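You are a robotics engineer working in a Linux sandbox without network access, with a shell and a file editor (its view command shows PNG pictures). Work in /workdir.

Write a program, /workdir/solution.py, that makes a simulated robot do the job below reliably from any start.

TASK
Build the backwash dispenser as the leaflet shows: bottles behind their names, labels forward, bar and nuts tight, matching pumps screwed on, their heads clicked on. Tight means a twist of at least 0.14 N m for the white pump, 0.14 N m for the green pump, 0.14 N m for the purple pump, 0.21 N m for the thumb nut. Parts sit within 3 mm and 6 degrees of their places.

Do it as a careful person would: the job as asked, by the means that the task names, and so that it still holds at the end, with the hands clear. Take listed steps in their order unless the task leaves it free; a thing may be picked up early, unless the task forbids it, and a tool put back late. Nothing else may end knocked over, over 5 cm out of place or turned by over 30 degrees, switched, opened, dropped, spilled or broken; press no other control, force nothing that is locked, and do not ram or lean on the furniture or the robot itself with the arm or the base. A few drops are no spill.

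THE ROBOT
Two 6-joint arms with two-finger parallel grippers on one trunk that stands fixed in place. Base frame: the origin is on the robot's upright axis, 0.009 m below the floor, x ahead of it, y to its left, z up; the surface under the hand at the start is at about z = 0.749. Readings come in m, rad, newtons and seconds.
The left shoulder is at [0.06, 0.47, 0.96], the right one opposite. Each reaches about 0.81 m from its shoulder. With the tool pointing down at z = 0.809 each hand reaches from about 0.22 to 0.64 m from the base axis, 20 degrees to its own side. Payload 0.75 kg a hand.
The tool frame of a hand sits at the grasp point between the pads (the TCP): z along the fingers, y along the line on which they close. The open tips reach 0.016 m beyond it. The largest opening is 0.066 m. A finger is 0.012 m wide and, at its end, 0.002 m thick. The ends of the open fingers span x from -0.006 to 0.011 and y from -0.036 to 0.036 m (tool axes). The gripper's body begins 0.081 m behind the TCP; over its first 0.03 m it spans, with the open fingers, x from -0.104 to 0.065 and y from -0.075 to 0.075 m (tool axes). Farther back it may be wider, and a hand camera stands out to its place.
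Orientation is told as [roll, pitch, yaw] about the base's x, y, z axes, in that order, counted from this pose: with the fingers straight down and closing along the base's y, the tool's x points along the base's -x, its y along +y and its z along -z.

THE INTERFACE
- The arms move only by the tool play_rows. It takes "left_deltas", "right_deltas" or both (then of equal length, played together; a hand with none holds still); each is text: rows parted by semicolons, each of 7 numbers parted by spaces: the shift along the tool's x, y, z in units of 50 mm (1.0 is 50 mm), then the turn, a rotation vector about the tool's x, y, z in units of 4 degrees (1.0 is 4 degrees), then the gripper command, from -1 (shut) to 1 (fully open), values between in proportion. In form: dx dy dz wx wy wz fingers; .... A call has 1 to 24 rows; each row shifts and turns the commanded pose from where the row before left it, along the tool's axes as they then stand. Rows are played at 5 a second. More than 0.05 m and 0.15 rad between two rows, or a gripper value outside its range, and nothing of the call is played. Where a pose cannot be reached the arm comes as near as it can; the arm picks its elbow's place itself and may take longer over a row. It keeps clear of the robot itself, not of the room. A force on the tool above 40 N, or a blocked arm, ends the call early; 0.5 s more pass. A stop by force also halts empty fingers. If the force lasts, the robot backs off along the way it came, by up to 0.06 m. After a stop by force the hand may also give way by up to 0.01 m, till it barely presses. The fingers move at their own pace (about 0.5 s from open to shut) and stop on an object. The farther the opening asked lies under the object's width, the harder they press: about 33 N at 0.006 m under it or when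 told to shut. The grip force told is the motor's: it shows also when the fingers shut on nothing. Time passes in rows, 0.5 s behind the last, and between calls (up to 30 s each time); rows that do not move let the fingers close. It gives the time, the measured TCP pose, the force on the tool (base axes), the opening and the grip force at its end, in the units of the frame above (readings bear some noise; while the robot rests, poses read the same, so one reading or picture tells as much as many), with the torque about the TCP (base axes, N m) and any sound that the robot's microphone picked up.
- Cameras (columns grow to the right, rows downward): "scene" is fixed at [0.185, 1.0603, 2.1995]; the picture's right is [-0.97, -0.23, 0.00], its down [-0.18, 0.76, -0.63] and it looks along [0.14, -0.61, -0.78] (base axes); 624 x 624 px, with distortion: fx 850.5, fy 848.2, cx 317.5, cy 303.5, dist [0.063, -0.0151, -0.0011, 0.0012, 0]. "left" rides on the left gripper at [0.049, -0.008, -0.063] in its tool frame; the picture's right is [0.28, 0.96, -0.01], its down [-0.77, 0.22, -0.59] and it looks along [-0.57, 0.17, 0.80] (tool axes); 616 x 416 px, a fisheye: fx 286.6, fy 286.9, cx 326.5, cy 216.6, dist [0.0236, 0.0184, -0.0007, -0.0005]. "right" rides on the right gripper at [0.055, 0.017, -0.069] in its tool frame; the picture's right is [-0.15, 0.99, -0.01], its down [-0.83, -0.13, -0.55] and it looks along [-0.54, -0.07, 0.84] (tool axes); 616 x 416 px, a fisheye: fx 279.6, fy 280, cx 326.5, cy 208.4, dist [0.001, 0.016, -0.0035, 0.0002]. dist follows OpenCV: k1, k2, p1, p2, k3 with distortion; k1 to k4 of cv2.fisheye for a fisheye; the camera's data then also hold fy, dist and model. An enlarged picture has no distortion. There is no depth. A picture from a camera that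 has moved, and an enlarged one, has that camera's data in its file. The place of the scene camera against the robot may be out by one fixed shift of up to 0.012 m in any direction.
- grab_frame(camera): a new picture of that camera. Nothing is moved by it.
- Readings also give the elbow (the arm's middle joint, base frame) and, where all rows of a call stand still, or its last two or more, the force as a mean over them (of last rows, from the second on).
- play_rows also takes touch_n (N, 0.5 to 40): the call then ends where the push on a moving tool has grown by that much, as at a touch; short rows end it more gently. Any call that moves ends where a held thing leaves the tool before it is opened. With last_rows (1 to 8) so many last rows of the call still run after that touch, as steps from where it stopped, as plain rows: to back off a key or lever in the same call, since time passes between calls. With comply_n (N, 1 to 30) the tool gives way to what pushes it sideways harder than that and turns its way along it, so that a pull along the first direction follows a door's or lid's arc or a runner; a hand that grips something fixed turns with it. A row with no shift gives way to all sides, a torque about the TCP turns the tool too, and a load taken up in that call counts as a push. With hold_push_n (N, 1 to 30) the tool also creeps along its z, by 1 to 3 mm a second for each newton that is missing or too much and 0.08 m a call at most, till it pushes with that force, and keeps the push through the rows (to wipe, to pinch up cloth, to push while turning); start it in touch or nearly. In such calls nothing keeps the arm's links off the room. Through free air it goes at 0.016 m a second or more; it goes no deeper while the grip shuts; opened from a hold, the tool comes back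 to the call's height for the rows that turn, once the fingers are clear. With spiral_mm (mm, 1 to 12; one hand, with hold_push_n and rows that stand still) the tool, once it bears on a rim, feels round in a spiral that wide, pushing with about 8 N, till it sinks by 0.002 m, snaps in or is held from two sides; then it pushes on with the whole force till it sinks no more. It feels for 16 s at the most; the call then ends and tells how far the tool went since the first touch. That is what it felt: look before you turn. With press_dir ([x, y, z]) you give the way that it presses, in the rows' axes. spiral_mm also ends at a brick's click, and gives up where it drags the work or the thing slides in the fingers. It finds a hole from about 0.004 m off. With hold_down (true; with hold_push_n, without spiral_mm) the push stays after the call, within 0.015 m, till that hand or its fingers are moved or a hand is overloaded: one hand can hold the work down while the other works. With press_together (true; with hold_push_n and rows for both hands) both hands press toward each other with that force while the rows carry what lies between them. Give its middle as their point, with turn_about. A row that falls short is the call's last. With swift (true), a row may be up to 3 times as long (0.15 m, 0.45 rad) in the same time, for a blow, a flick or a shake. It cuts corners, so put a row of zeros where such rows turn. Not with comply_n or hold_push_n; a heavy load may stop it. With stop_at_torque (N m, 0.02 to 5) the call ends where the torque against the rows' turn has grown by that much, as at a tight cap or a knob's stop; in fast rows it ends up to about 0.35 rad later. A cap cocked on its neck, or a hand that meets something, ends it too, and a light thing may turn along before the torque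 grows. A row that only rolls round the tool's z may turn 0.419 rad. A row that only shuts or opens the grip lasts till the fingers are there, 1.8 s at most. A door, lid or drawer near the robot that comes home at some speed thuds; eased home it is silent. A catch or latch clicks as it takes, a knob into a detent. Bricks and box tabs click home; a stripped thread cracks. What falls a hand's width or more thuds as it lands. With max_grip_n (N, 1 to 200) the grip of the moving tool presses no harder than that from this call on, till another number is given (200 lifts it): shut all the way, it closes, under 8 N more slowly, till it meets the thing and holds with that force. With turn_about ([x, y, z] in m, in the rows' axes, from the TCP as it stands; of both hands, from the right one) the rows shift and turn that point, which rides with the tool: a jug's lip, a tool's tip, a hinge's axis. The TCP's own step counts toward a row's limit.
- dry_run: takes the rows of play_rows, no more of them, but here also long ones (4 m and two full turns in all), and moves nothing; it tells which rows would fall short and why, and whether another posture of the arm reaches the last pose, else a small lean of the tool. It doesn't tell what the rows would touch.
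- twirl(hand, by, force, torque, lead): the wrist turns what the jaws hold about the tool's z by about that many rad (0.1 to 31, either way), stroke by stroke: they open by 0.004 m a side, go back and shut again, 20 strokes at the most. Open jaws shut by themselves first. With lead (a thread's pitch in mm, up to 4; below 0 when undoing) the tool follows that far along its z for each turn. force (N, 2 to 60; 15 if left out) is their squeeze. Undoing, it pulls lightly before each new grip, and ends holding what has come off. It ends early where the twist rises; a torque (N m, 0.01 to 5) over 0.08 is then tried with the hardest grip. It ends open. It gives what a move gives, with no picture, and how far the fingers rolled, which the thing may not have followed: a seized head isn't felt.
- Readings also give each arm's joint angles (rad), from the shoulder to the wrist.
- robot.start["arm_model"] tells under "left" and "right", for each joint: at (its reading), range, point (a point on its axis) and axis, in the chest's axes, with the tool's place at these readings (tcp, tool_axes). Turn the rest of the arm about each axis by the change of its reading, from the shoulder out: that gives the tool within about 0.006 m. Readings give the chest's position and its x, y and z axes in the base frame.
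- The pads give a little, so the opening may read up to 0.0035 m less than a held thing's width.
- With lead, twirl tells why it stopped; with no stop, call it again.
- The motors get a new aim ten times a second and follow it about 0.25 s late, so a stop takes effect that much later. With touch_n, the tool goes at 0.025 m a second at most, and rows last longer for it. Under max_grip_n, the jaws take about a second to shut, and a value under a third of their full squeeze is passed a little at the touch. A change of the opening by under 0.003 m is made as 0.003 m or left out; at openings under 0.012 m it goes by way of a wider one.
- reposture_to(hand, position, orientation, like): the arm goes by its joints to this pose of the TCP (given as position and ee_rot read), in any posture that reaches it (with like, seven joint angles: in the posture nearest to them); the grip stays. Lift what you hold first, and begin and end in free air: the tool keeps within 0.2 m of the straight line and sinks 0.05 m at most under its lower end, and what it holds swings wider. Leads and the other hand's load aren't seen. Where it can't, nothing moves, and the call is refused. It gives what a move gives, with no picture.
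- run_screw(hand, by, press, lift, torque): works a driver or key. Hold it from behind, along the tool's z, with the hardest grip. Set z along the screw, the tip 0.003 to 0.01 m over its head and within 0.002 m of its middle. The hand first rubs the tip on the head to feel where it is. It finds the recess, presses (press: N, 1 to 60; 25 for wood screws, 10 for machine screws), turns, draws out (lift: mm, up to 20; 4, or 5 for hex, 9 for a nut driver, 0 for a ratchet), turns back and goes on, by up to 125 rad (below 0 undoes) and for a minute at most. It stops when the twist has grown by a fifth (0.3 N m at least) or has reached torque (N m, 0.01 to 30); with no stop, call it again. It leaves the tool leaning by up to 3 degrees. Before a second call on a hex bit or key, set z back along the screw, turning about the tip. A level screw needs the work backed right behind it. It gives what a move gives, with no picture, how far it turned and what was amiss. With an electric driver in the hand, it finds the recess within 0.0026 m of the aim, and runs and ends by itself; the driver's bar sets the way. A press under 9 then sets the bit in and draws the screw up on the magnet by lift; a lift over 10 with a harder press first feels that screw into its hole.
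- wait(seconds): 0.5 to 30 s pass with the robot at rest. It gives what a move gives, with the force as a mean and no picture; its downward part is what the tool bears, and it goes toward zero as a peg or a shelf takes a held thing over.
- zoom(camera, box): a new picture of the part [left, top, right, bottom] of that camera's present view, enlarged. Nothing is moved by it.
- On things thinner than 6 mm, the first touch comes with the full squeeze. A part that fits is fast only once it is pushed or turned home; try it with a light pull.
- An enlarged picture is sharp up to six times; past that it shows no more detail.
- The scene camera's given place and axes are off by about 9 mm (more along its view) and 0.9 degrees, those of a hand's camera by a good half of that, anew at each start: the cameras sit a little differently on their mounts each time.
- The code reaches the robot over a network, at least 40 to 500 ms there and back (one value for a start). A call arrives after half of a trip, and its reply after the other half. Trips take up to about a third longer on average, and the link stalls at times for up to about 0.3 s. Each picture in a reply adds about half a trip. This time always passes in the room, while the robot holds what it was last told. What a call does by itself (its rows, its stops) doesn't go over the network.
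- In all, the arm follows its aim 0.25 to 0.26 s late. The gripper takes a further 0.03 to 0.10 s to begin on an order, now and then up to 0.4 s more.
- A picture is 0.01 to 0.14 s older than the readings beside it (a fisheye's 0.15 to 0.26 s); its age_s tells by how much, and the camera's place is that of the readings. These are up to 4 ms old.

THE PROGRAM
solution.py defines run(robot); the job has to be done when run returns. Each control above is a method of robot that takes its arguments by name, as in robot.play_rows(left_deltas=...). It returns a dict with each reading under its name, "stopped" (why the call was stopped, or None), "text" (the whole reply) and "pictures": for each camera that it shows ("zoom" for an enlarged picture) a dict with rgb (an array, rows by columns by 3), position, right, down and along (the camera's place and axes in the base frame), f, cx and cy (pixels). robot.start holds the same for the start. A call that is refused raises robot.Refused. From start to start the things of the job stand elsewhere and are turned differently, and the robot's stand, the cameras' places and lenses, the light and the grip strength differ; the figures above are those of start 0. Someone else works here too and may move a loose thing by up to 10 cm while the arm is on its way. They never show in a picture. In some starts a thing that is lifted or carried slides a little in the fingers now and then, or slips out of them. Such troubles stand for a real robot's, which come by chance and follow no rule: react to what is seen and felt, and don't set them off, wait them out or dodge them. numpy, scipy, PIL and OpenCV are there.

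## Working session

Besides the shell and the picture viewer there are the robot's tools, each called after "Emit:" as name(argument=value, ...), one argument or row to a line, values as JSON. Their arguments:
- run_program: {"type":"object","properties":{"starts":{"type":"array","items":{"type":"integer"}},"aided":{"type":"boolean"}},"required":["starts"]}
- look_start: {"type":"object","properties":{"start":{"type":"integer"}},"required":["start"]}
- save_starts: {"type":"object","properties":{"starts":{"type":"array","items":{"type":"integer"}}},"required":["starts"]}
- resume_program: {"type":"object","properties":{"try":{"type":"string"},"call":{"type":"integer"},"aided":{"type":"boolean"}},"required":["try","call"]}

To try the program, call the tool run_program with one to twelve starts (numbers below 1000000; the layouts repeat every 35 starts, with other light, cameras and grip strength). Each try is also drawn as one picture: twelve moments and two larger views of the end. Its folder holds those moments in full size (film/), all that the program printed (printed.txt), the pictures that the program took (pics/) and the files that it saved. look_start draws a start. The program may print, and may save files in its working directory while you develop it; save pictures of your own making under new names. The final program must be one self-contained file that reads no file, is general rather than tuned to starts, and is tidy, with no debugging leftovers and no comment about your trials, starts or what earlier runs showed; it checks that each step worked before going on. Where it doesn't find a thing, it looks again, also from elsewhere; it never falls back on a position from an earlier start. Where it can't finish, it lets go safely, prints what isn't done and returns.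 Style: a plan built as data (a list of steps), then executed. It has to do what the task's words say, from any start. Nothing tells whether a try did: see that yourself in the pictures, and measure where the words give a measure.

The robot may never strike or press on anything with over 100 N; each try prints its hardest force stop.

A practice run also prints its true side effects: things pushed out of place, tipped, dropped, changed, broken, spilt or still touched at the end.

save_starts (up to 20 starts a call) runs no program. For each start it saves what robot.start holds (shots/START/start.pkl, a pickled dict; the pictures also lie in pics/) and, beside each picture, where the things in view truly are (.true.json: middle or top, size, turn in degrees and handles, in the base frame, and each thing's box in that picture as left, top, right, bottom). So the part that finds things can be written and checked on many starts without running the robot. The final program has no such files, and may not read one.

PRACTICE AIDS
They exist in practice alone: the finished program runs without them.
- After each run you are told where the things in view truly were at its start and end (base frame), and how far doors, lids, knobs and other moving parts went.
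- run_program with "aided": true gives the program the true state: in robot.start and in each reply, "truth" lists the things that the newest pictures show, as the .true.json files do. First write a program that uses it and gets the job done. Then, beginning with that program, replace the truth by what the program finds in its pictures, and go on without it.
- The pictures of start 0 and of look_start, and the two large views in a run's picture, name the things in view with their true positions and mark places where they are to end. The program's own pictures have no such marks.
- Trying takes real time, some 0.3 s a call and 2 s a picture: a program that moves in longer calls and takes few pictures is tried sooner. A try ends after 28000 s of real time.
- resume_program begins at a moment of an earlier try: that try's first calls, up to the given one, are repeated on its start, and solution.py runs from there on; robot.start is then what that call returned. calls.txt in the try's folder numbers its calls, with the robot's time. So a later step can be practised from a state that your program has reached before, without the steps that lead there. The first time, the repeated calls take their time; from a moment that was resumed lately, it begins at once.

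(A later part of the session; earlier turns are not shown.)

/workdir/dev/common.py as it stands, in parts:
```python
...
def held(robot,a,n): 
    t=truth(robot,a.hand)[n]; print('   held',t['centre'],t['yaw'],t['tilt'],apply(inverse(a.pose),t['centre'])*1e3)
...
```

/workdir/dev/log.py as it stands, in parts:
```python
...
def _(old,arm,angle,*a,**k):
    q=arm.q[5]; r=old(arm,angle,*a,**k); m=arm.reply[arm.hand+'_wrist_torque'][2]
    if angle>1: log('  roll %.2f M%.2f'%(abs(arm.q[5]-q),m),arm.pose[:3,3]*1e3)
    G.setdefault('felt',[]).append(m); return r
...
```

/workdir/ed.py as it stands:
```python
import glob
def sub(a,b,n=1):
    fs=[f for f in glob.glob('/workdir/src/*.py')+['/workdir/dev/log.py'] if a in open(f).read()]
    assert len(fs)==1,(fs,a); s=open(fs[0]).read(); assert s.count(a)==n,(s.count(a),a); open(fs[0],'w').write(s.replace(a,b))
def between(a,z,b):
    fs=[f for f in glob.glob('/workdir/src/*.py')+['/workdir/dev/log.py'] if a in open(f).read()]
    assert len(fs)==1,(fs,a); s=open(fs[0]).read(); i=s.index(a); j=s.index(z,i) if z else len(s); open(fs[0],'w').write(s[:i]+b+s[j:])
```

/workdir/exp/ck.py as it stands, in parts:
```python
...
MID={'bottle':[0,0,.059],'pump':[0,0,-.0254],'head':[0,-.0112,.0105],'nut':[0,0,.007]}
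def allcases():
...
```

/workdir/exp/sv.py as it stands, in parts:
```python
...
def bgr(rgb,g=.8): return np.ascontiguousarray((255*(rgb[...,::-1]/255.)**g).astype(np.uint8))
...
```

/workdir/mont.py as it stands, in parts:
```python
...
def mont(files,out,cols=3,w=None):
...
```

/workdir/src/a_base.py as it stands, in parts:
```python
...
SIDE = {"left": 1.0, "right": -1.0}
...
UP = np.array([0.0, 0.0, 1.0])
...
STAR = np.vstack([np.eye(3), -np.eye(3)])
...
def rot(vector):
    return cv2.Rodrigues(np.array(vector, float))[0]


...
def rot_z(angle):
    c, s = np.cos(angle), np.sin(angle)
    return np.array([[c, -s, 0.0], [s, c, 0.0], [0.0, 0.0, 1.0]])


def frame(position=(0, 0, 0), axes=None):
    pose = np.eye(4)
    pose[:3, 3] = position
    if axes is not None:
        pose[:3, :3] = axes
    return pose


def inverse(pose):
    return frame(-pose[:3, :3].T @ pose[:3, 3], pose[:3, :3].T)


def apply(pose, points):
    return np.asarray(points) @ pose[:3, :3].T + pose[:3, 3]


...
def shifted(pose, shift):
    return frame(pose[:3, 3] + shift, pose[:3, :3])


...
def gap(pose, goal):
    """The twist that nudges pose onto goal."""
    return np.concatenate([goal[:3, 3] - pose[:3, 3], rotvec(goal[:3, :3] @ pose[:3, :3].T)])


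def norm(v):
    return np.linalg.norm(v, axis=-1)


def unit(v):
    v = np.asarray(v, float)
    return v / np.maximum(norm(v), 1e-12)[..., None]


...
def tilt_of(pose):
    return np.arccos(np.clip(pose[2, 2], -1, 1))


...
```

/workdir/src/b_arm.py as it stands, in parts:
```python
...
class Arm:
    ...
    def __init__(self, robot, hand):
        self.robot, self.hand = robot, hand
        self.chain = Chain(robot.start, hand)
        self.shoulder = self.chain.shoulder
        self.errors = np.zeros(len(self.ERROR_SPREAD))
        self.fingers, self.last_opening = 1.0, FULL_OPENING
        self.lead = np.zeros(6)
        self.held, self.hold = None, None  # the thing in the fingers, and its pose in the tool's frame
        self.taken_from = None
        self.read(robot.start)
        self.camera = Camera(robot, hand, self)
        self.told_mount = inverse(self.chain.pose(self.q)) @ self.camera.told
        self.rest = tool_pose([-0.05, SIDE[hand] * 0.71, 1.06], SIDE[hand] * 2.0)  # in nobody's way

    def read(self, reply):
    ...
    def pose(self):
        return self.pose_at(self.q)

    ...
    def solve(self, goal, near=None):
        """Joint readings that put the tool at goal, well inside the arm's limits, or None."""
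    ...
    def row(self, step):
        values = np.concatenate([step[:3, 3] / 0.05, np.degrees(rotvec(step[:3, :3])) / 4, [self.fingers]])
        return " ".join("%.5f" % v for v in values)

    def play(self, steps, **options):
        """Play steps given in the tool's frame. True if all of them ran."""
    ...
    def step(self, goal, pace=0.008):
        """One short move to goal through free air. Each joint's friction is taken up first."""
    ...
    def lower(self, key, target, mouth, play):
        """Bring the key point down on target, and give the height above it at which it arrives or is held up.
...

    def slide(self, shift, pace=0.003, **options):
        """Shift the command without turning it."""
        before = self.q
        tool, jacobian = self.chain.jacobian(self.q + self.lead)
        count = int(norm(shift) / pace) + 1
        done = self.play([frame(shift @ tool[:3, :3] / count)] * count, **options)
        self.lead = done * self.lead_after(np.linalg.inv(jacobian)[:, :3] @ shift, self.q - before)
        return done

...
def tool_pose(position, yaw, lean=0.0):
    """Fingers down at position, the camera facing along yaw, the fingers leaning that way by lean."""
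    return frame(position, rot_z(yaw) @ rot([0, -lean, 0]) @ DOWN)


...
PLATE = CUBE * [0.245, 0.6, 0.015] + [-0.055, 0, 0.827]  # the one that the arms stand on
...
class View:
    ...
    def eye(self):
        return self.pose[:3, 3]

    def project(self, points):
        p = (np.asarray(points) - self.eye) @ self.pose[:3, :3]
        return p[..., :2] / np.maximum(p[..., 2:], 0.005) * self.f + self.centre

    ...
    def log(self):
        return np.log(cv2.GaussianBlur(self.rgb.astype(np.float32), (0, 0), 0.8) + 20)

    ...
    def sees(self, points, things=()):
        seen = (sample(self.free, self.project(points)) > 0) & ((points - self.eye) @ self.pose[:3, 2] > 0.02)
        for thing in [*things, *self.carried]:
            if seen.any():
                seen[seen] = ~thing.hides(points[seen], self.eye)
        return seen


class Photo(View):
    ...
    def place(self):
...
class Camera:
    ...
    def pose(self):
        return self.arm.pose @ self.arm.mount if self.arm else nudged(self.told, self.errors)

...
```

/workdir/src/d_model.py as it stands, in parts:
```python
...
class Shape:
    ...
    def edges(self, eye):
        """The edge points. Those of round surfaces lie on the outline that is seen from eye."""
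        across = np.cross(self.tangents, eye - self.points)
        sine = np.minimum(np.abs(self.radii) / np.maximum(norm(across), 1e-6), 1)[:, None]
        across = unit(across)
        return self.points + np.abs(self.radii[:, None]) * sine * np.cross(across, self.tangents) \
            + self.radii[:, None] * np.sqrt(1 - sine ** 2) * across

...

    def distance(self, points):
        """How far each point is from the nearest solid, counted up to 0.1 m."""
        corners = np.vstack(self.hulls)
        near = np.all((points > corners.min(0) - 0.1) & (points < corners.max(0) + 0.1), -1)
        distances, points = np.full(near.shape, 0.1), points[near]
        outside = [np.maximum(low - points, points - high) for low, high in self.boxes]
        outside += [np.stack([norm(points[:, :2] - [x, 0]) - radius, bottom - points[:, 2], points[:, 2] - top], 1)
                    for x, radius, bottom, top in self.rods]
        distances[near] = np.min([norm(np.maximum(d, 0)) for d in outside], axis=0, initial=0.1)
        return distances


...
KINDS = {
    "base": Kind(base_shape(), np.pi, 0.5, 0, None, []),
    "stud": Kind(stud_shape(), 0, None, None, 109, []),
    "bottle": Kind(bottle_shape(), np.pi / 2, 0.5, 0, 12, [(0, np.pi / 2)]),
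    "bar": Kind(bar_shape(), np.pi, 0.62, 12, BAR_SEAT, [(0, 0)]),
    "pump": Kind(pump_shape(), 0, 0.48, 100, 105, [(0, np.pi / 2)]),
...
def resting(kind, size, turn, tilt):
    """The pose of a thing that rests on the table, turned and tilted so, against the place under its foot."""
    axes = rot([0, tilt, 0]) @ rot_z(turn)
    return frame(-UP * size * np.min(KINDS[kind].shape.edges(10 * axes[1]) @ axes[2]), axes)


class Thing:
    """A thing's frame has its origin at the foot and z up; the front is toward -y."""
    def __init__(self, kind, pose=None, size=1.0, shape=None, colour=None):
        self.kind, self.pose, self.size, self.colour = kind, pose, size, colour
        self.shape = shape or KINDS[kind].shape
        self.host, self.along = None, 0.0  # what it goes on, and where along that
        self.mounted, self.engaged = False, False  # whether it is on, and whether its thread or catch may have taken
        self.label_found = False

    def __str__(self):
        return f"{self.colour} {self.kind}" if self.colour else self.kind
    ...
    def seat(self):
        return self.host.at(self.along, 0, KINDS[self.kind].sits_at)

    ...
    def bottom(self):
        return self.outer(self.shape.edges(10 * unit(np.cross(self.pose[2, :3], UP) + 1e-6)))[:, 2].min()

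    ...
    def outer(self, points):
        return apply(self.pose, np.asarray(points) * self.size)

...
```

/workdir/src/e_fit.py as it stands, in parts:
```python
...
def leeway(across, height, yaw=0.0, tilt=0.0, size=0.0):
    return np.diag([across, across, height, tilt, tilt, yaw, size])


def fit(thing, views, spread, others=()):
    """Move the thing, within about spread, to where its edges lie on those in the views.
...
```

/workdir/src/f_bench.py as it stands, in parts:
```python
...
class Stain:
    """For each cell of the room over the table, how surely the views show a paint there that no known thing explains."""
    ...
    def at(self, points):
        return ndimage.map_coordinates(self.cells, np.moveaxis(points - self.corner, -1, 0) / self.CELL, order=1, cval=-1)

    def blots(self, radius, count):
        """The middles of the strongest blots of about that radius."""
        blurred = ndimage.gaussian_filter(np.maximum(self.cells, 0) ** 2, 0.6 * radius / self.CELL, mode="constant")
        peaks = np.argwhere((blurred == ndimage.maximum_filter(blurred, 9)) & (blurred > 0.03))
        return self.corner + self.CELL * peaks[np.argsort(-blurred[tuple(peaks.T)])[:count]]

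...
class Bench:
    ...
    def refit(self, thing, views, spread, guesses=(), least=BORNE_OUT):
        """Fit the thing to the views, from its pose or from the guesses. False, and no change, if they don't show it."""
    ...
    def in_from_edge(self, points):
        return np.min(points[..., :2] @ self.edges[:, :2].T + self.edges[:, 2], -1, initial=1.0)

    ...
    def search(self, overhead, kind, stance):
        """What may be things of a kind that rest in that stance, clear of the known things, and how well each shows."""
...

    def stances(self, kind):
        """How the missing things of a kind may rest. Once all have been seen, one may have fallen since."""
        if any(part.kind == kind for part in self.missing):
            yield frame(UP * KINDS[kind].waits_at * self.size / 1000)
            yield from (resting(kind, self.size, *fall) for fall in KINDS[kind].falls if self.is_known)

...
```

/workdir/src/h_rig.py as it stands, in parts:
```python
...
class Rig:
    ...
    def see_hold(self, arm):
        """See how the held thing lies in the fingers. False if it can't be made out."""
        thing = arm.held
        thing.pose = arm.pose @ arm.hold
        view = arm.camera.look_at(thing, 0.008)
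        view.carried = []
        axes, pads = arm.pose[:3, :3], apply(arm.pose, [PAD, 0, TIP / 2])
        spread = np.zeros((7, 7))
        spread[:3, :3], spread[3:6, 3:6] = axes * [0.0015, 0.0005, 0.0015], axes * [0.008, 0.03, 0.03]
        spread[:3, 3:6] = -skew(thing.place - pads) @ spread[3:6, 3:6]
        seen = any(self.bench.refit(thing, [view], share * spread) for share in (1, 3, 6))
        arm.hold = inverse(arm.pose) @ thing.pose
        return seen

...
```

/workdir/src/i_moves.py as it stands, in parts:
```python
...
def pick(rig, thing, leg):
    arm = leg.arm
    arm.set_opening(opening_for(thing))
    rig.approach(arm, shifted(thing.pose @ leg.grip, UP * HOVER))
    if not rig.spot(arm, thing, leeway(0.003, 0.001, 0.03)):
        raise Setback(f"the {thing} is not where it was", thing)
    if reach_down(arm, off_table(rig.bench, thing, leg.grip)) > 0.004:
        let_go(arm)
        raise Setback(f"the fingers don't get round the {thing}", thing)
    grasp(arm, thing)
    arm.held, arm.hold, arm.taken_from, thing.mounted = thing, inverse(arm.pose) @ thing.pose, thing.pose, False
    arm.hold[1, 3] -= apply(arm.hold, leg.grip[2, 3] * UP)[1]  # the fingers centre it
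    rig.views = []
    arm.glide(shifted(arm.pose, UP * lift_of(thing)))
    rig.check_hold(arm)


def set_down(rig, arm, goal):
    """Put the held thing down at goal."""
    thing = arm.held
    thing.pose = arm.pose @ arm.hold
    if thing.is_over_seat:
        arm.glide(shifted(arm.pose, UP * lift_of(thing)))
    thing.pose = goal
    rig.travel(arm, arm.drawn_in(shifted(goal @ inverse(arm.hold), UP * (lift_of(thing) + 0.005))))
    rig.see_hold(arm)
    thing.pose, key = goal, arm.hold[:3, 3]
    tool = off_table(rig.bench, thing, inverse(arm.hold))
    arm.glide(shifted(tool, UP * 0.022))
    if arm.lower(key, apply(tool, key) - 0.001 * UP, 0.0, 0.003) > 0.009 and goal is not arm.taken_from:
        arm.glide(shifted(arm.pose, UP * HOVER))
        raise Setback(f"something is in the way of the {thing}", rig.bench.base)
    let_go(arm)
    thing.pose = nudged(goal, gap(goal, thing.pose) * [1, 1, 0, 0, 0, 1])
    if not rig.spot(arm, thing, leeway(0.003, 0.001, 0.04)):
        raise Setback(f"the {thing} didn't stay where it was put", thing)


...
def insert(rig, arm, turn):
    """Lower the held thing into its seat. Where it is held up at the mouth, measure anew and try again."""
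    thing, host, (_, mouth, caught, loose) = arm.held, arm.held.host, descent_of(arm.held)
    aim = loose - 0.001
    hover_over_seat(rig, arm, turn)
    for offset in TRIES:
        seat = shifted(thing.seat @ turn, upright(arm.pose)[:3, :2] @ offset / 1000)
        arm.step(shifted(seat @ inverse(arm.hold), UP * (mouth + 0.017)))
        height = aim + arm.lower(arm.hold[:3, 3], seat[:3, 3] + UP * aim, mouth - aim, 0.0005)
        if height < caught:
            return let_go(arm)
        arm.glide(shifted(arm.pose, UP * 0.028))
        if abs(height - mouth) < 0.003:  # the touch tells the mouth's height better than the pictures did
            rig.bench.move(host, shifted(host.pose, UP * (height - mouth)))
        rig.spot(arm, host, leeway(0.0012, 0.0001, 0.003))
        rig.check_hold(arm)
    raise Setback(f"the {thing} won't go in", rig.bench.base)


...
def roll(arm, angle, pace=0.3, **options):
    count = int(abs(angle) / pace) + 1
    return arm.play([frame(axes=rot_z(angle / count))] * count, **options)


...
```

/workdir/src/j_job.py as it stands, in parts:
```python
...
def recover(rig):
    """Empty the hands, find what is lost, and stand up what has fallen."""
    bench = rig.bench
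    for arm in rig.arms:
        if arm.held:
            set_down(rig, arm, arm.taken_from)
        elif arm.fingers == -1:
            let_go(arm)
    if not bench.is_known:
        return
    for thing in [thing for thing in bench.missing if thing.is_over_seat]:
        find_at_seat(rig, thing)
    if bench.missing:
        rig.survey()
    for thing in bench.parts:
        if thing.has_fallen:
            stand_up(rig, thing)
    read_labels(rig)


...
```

```bash
cd /workdir; W=250 N=40 ./lg 046 69 400 516 | grep -v 'fit.*\(head\|pump\|nut\)'; W=250 N=40 ./lg 046 69 660 740 'pick|grasp|lower|EXC'
```

```text
412 resume /workdir/cache/ck/69_679.9.pkl
416 STEP 7 lay the locking bar on cpu1
416 pick bar left lean 0.2 cost 0.6 r 0.49->0.57 to [335.6 -28.8 834.7] y92.4 t0.0
423 fit#1 bar 0.89 [0.5 0. -0.4 0. 0. 0.8] [546.4 552. 731.4] y179.7 t0.0 T[545 558 736] y-180 t0
434 lower m12.0 0.7/19.3 0.4/18.0 1.0/16.5 0.4/14.8 0.2/13.8 0.3/12.5 0.2/11.6 0.7/9.3 0.4/6.5 1.0/3.1 0.2/0.5 F [-11. -1.5 3.5]
438 grasp w59.4 g0 [572.9 554.2 792.1] T[547 547 736] y-180 t0
438 EXC Setback the fingers missed the bar
438 look_for
466 fit#2 base 0.64 [0.4 0. 0.4 0. 0. -3.4] [335.9 -28.8 733.3] y-87.8 t0.0 T[342 -25 792] y-87 t0
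466 fit#3 bar 0.68 [0.3 -11.3 -0.9 0. 0. -6.4] [546.6 540.7 730.4] y179.3 t0.0 T[547 547 736] y-180 t0
466 found bar [546.6 540.7 730.4] y179.3 t0.0 s0.988
466 STEP 7 lay the locking bar on cpu2
466 pick bar left lean 0.2 cost 1.0 r 0.49->0.57 to [335.9 -28.8 835.1] y92.2 t0.0
471 fit#12 bar 0.89 [1.8 0. 1.1 0. 0. 7.3] [548.4 540.7 731.6] y179.7 t0.0 T[547 547 736] y-180 t0
483 lower m12.0 0.9/20.9 1.5/20.1 0.8/17.8 0.5/16.3 0.4/15.0 0.8/13.8 0.5/11.9 0.5/9.5 0.5/6.7 0.3/3.7 0.8/1.3 0.5/-0.6 F [-10.5 -2.5 3.4]
484 grasp w40.6 g27 [574.8 540.7 754.9] T[548 547 736] y-180 t0
487 fit#13 bar 0.88 [1. 0.4 0.2 -1. -5.5 3.9] [551.2 540.2 764.8] y179.9 t0.7 T[550 546 769] y-180 t1
491 fit#14 base 0.74 [-0.7 -0.7 -1.3 0. 0. -0.] [335.2 -29.5 732.] y-87.8 t0.0 T[342 -25 792] y-87 t0
492 fit#15 bar 0.85 [0.1 -0.1 -0.8 -5.9 1.1 -1.6] [216.2 -31.7 897.2] y92.1 t0.2 T[222 -29 902] y93 t0
498 fit#16 base 0.73 [0. 0. -0.2 0. 0. -0.6] [335.2 -29.4 731.8] y-87.8 t0.0 T[342 -25 792] y-87 t0
498 fit#17 base 0.00 NO [0. 0. 0. 0. 0. 0.] [335.2 -29.4 731.8] y-87.8 t0.0 T[342 -25 792] y-87 t0
499 fit#18 bar 0.83 [-0.1 0.4 0.6 1.6 1.2 1.] [335.6 -29.5 886.5] y92.2 t0.1 T[342 -25 891] y93 t0
500 >> TRY (2.5, 0) 0 stir_spiral
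513 lower m27.7 0.4/45.9 0.3/40.8 0.6/37.5 0.3/33.6 0.4/32.5 1.4/32.5 0.3/29.5 0.2/28.5 0.3/27.5 0.9/27.4 1.2/27.4 0.5/27.2 0.6/27.3 0.5/27.3 F [6.8 -13.7 5.4]
514 >> down [0.2 2. 26.3 -19.4 -10.7 10.2] F [6.8 -13.7 5.4] M [0.27, 0.1, -0.04] T[341 -23 864] y93 t1
515 !! the left tool went since the first touch: [0.0038, -0.0017, -0.0167] | stopped in row 4 (left hand): it sank and bears again, or is held from two sides
663 lower m0.0 0.5/23.8 0.3/16.5 0.8/11.2 1.5/9.0 1.0/6.1 0.8/3.2 1.3/0.8 0.3/-0.1 F [-10.7 -1. 2.7]
667 pick bar left lean 0.2 cost 0.7 r 0.49->0.57 to [333.4 -26.3 833.7] y91.8 t0.0
684 lower m12.0 1.7/21.0 2.0/19.7 0.7/17.5 0.5/15.3 0.5/14.2 1.4/13.7 1.3/13.6 0.7/13.0 1.6/10.9 1.2/8.4 1.2/5.6 0.2/2.7 0.2/-0.0 F [-9.6 -0.7 2.7]
688 grasp w59.4 g0 [576.3 543. 790.9] T[550 537 736] y-180 t0
688 EXC Setback the fingers missed the bar
715 pick bar left lean 0.2 cost 0.6 r 0.49->0.56 to [333.2 -21.3 834.8] y-88.7 t0.0
733 lower m12.0 0.8/21.7 1.1/19.2 1.4/17.9 1.4/15.1 0.7/14.8 1.3/14.2 0.5/13.6 0.8/13.1 0.5/10.9 0.6/8.5 1.2/5.0 1.0/2.2 0.1/0.3 F [-8.8 -1.4 3.2]
737 grasp w59.7 g0 [554. 531. 790.3] T[554 557 736] y179 t0
737 EXC Setback the fingers missed the bar
```

```bash
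cd /workdir && cat > /tmp/e.py <<'E'
from ed import *
sub('''    def distance(self, points):
        """How far each point is from the nearest solid''','''    def depth(self, up):
        """How far the shape reaches below its origin, if that direction is up."""
        aside = 10 * unit(np.cross(up, UP) + [1e-6, 0, 0])
        return -np.min(np.vstack([self.edges(aside), *self.hulls]) @ up)

    def distance(self, points):
        """How far each point is from the nearest solid''')
sub("    return frame(-UP * size * np.min(KINDS[kind].shape.edges(10 * axes[1]) @ axes[2]), axes)","    return frame(UP * size * KINDS[kind].shape.depth(axes[2]), axes)")
sub("        return self.outer(self.shape.edges(10 * unit(np.cross(self.pose[2, :3], UP) + 1e-6)))[:, 2].min()","        return self.place[2] - self.size * self.shape.depth(self.pose[2, :3])")
sub('''        arm.step(shifted(seat @ inverse(arm.hold), UP * (mouth + 0.017)))
        height = aim + arm.lower(arm.hold[:3, 3], seat[:3, 3] + UP * aim, mouth - aim, 0.0005)
''','''        key, tool = arm.hold[:3, 3], seat @ inverse(arm.hold)
        arm.step(shifted(tool, UP * (mouth + 0.017)))
        if thing.kind == "bar":  # half a degree would take its ends off the studs
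            arm.lower(key, seat[:3, 3] + UP * (mouth + 0.005), 0.0, 0.001)
            roll(arm, -gap(arm.pose, tool)[5])
        height = aim + arm.lower(key, seat[:3, 3] + UP * aim, mouth - aim, 0.0005)
        for _ in range(3):
            if caught < height < mouth - 0.005:
                height -= arm.feel_down(key)
''')
sub('''    def slide(self, shift''','''    def feel_down(self, key):
        """Press down lightly and feel round for a hole. Gives how far the key point sinks."""
        before = apply(self.pose, key)
        self.play([np.eye(4)] * 4, hold_push_n=8, spiral_mm=4, press_dir=(-self.pose[2, :3]).tolist())
        self.lead = np.zeros(6)
        return (before - apply(self.pose, key))[2]

    def slide(self, shift''')
sub("        self.taken_from = None\n","")
sub("        self.label_found = False\n\n    def __str__","        self.label_found, self.taken_from = False, None\n\n    def __str__")
sub('''    arm.held, arm.hold, arm.taken_from, thing.mounted = thing, inverse(arm.pose) @ thing.pose, thing.pose, False
''','''    if not thing.is_over_seat:
        thing.taken_from = thing.pose
    arm.held, arm.hold, thing.mounted = thing, inverse(arm.pose) @ thing.pose, False
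''')
sub("goal is not arm.taken_from","goal is not thing.taken_from")
sub("set_down(rig, arm, arm.taken_from)","set_down(rig, arm, arm.held.taken_from)",2)
sub('''        seen = any(self.bench.refit(thing, [view], share * spread) for share in (1, 3, 6))
''','''        pivoted = [frame(pads, rot(angle * axes[:, 1])) @ frame(-pads) @ thing.pose for angle in np.arange(-4, 5) / 10]
        seen = any(self.bench.refit(thing, [view], share * spread, guesses)
                   for share, guesses in ((1, ()), (3, ()), (6, ()), (2, pivoted)))
''')
sub("    if angle>1: log('  roll","    if arm.held: log('  yawfix %.1f'%(angle*1e3))\n    if angle>1: log('  roll")
E
PYTHONPATH=. python3 /tmp/e.py; cat exp/t9.py; cat dev/slip.py
```

```text
exec(open('/workdir/exp/ck.py').read())
for name,g in list(allcases())[int(sys.argv[1])::2]:
    if len(sys.argv)>2 and not __import__('re').search(sys.argv[2],name): continue
    rig,p,V,t=g(); B=rig.bench; c=np.array(t['centre'])
    if c[2]<.5: continue
    t0=time.time(); S=Stain(B,V,p.colour); pts=p.shape.edges(np.array([10.,0,0]))*p.size; cen=np.median(pts,0); pts=pts-.002*unit(pts-cen); bl=S.blots(np.median(norm(pts-cen)),4); t1=time.time()-t0
    k=[i for i,b in enumerate(bl) if norm(b-c)<.045]; out='%s %s t%d blot%s/%d %.0fs'%(name,p,t['tilt'],k,len(bl),t1)
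    if k:
        W=[v for v in V if v.sees(bl[k[0]]+.02*STAR).any()]; R=[]
        for P in S.poses(pts,bl[k[0]],12):
            th=Thing(p.kind,P,p.size); fit(th,W,leeway(.004,.004,.12,.12),B.things); s=fit(th,W,leeway(.0015,.0015,.04,.04),B.things)
            R.append((s,norm(th.outer(MID[p.kind])-c)<.014 and abs(np.degrees(tilt_of(th.pose))-t['tilt'])<6))
        out+=' %.0fs '%(time.time()-t0)+' '.join('%d%s'%(s*100,'*'*int(ok)) for s,ok in R)
    print(out,flush=True)

RNG=np.random.default_rng(start_no()); DROPPED=set(); G.setdefault('p',1.0)
@patch(None,'pick')
def _(old,rig,thing,leg):
    G['fuse']=None
    if id(thing) not in DROPPED and not thing.has_fallen and RNG.random()<G['p']:
        G['fuse']=lift_of(thing)+RNG.uniform(0,1)*(norm(thing.place-leg.goal[:3,3])+.25)
    DROPPED.add(id(thing)); return old(rig,thing,leg)
@patch(Arm,'play')
def _(old,self,steps,**k):
    if self.held and G.get('fuse') is not None:
        for i,s in enumerate(steps[:16]):
            G['fuse']-=norm(s[:3,3])
            if G['fuse']<0:
                rows=[self.row(s) for s in steps[:i]]; self.fingers=min(1,2*(self.width+.02)/.066-1); rows+=[self.row(s) for s in (steps[i:i+3]+[np.eye(4)]*5)[:5]]; self.fingers=-1
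                self.read(self.robot.play_rows(**{self.hand+'_deltas':';'.join(rows)})); G['fuse']=None; log('DROP',self.held,self.pose[:3,3]*1e3); self.lead*=0
                self.read(self.robot.play_rows(**{self.hand+'_deltas':';'.join([self.row(np.eye(4))]*5)}))
                return old(self,[np.eye(4)]*3) and False
    return old(self,steps,**k)
@patch(None,'carry_out')
def _(old,rig,step):
    try: return old(rig,step)
    except (Failed,StopIteration,IndexError) as e:
        B=rig.bench; gone=[p for p in B.parts if p in B.missing or p.has_fallen]; log('GIVEUP',step.text,e,*gone)
        rig.arms[0].robot.grab_frame(camera='scene')
        for p in gone: log('GIVEUP truth',tr(p))
        for a in rig.arms: withdraw(rig,a)
        if not gone or any(p.kind in('bottle','bar','base') for p in gone): raise Failed(str(e))
        for p in gone:
            p.pose=frame([2,2,0]); p.mounted=True; p.skip=True
            if p.kind=='pump': B.one('head',p.colour).skip=True
        B.missing=[]
for _n in ('carry_in','screw_down','press_home','aim_spout'):
    @patch(None,_n)
    def _(old,rig,thing,*a):
        if not getattr(thing,'skip',0): return old(rig,thing,*a)
```

```bash
cd /workdir && cat > /tmp/e.py <<'E'
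from ed import *
sub('''    def stances(self, kind):''','''    def search_by_paint(self, part, views):
        """What may be that part, however it lies, and how well each shows. The best fits so far are varied again and again."""
        stain, chance = Stain(self, views, part.colour), np.random.default_rng(0)
        points = part.shape.edges(np.array([10.0, 0, 0])) * part.size
        centre = np.median(points, 0)
        points -= 0.002 * unit(points - centre)
        radius = np.median(norm(points - centre))
        for blot in stain.blots(radius, 4):
            near, found = [view for view in views if view.sees(blot + 0.02 * STAR).any()], []
            poses = list(stain.poses(points, blot, 12))
            while len(found) < 48 and (poses or found[0][0] > 0.35):
                if not poses:
                    turn = rot([np.pi * (chance.random() < 0.3), 0, 0]) @ rot_z(chance.normal(0, 0.8)) @ rot(chance.normal(0, 0.15, 3))
                    poses.append(found[chance.integers(3)][2].pose @ frame(centre + chance.normal(0, 0.15 * radius, 3), turn) @ frame(-centre))
                thing = Thing(part.kind, poses.pop(), part.size, colour=part.colour)
                fit(thing, near, leeway(0.004, 0.004, 0.12, 0.12), self.things)
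                support = fit(thing, near, leeway(0.0015, 0.0015, 0.04, 0.04), self.things)
                paint = stain.at(apply(thing.pose, points)).mean()
                sunk = max(self.height - 0.004 - thing.bottom, 0)
                found.append((support + 0.2 * paint - 15 * sunk, support, thing, paint, len(found)))
                found.sort(key=lambda entry: -entry[0])
            yield found

    def stances(self, kind):''')
E
PYTHONPATH=. python3 /tmp/e.py; cat > exp/t9.py <<'E'
exec(open('/workdir/exp/ck.py').read())
for name,g in list(allcases())[int(sys.argv[1])::2]:
    if len(sys.argv)>2 and not __import__('re').search(sys.argv[2],name): continue
    rig,p,V,t=g(); B=rig.bench; c=np.array(t['centre'])
    if c[2]<.5: continue
    for a in rig.arms: a.q=a.solve(tool_pose([0.17, SIDE[a.hand] * 0.72, 1.06], SIDE[a.hand] * 1.1))
    for v in V:
        if v.tool is None: v.blinds=[PLATE]+[h for a in rig.arms for h in a.hulls]; v.__dict__.pop('free',0)
    t0=time.time(); ok=lambda th:norm(th.outer(MID[p.kind])-c)<.016 and abs(np.degrees(tilt_of(th.pose))-t['tilt'])<7
    out=''
    for F in B.search_by_paint(p,V):
        m,s,th,pa,i=F[0]; o=[e[4] for e in F if ok(e[2])]
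        out+=' | %d/%d%s%s'%(s*100,pa*100,'*' if ok(th) else '~'*int(norm(th.outer(MID[p.kind])-c)<.045),' @%d x%d'%(min(o),len(o)) if o else '')
    print(name,p,'t%d %.0fs'%(t['tilt'],time.time()-t0),out,flush=True)
E
(timeout 570 python3 exp/t9.py 0 > /tmp/o0.txt 2>&1 & timeout 570 python3 exp/t9.py 1 > /tmp/o1.txt 2>&1; wait); sort /tmp/o0.txt /tmp/o1.txt
```

```text
drop35_0 white head t180 27s  | 46/24 | 46/28 | 85/68* @1 x23 | 0/63
drop35_1 green head t85 30s  | 73/55* @2 x27 | 48/15 | 46/6 | 21/-4
drop35_5 white pump t90 24s  | 74/63* @1 x28 | 14/65 | 9/70 | 45/-3
drop35_6 green pump t90 11s  | 67/24* @2 x24 | 22/12 | 30/-2
drop36_0 white head t0 19s  | 10/90 | 21/82 | 42/78 | 21/69
drop36_1 green head t180 19s  | 75/36* @2 x24 | 52/-11
drop36_5 white pump t90 16s  | 12/68 | 9/75 | 61/81* @0 x30 | 15/49
drop37_0 white head t85 19s  | 12/82 | 51/37 | 12/69 | 20/53
drop37_1 green head t180 39s  | 73/53* @3 x25 | 64/-25 | 58/13 | 45/-36
drop37_5 white pump t90 21s  | 8/79 | 66/54* @7 x23 | 29/16 | 9/56
drop37_6 green pump t90 16s  | 25/25 | 31/8 | 48/10 | 32/6
drop38_0 white head t85 21s  | 13/85 | 75/41* @23 x6 | 28/44 | 10/61
drop38_1 green head t85 21s  | 56/71~ @14 x6 | 48/26 | 19/6
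drop38_5 white pump t90 19s  | 12/90 | 55/69* @1 x33 | 13/57 | 13/60
drop38_6 green pump t90 14s  | 48/23* @0 x28 | 59/16
drop39_0 white head t85 9s  | 12/89 | 11/86 | 10/98 | 4/80
drop39_1 green head t180 12s  | 74/82* @0 x28 | 48/18
drop39_5 white pump t90 9s  | 8/93 | 6/89 | 6/99 | 4/81
drop39_6 green pump t90 6s  | 59/24* @4 x24
drop40_0 white head t180 30s  | 12/98 | 26/81 | 27/80 | 78/79* @1 x18
drop40_1 green head t180 16s  | 73/57* @4 x25 | 38/15 | 78/0
drop40_6 green pump t90 9s  | 56/21 | 30/-17 | 20/-32 | 37/-13
rt51_222 green bottle t88 4s  | 25/41~ @6 x3
rt51_442 purple bottle t117 11s  | 69/61* @5 x17
rt53_179 white bottle t90 20s  | 34/69~ | 26/-5 | 24/17 | 60/28
rt55_352 green bottle t90 6s  | 50/49~
rt55_965 white pump t73 13s  | 10/8 | 7/42 | 7/43 | 70/19* @18 x21
rt60_538 purple bottle t0 1s 
rt61_769 white pump t8 42s  | 47/-10 | 71/31~ | 67/23* @9 x18 | 36/17
rt63_300 white bottle t90 31s  | 68/29* @11 x17 | 44/22 | 45/25 | 15/9
rt63_516 green bottle t0 11s  | 39/38~
rt63_625 purple bottle t104 10s  | 61/61* @3 x19
rt66_486 green bottle t90 18s  | 69/64* @8 x23
rt66_673 purple bottle t9 14s  | 45/35~ @28 x1
rt67_441 white bottle t81 21s  | 63/59* @16 x17 | 40/-27 | 23/-6
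t55_1095 green pump t90 5s  | 27/-21
t55_1300 purple pump t90 17s  | 53/-7* @0 x31
```

```bash
cd /workdir && cat > /tmp/t.py <<'E'
exec(open('/workdir/exp/ck.py').read())
import re
ims=[]
for name,g in allcases():
    if not re.search(sys.argv[1],name): continue
    rig,p,V,t=g(); c=np.array(t['centre']); B=rig.bench; row=[]
    W=[v for v in V if v.sees(c+.02*STAR).any()]; W.sort(key=lambda v:-v.sees(c+.02*STAR).sum()); print(name,len(W),np.int_(c*1e3),'edge %.0f'%(1e3*B.in_from_edge(c)),'leaflet %.0f'%(1e3*B.fixtures['leaflet'].distance(c[None])[0]))
    for v in W[:8]:
        h=.085*v.f/norm(v.eye-c); o=v.project(c)-h; k=90/h
        row.append(cv2.warpAffine(bgr(v.rgb),np.array([[k,0,-o[0]*k],[0,k,-o[1]*k]]),(180,180),flags=cv2.INTER_AREA))
    cv2.putText(row[0],name,(2,12),0,.45,(0,0,255)); ims+=row+[np.zeros((180,180,3),np.uint8)]*(8-len(row))
mont(ims,'v/a.jpg',8)
E
python3 /tmp/t.py '37_6|40_6|51_222|53_179|55_352|63_516|55_1095'
```

```text
rt51_222 4 [337 285 773] edge 158 leaflet 100
rt53_179 4 [303  55 791] edge 78 leaflet 100
t55_1095 3 [ 621 -143  748] edge 356 leaflet 22
rt55_352 2 [630 576 757] edge 56 leaflet 100
rt63_516 3 [570 254 805] edge 318 leaflet 100
drop37_6 3 [ 510 -481  765] edge 182 leaflet 100
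drop40_6 4 [ 354 -237  762] edge 53 leaflet 100
```

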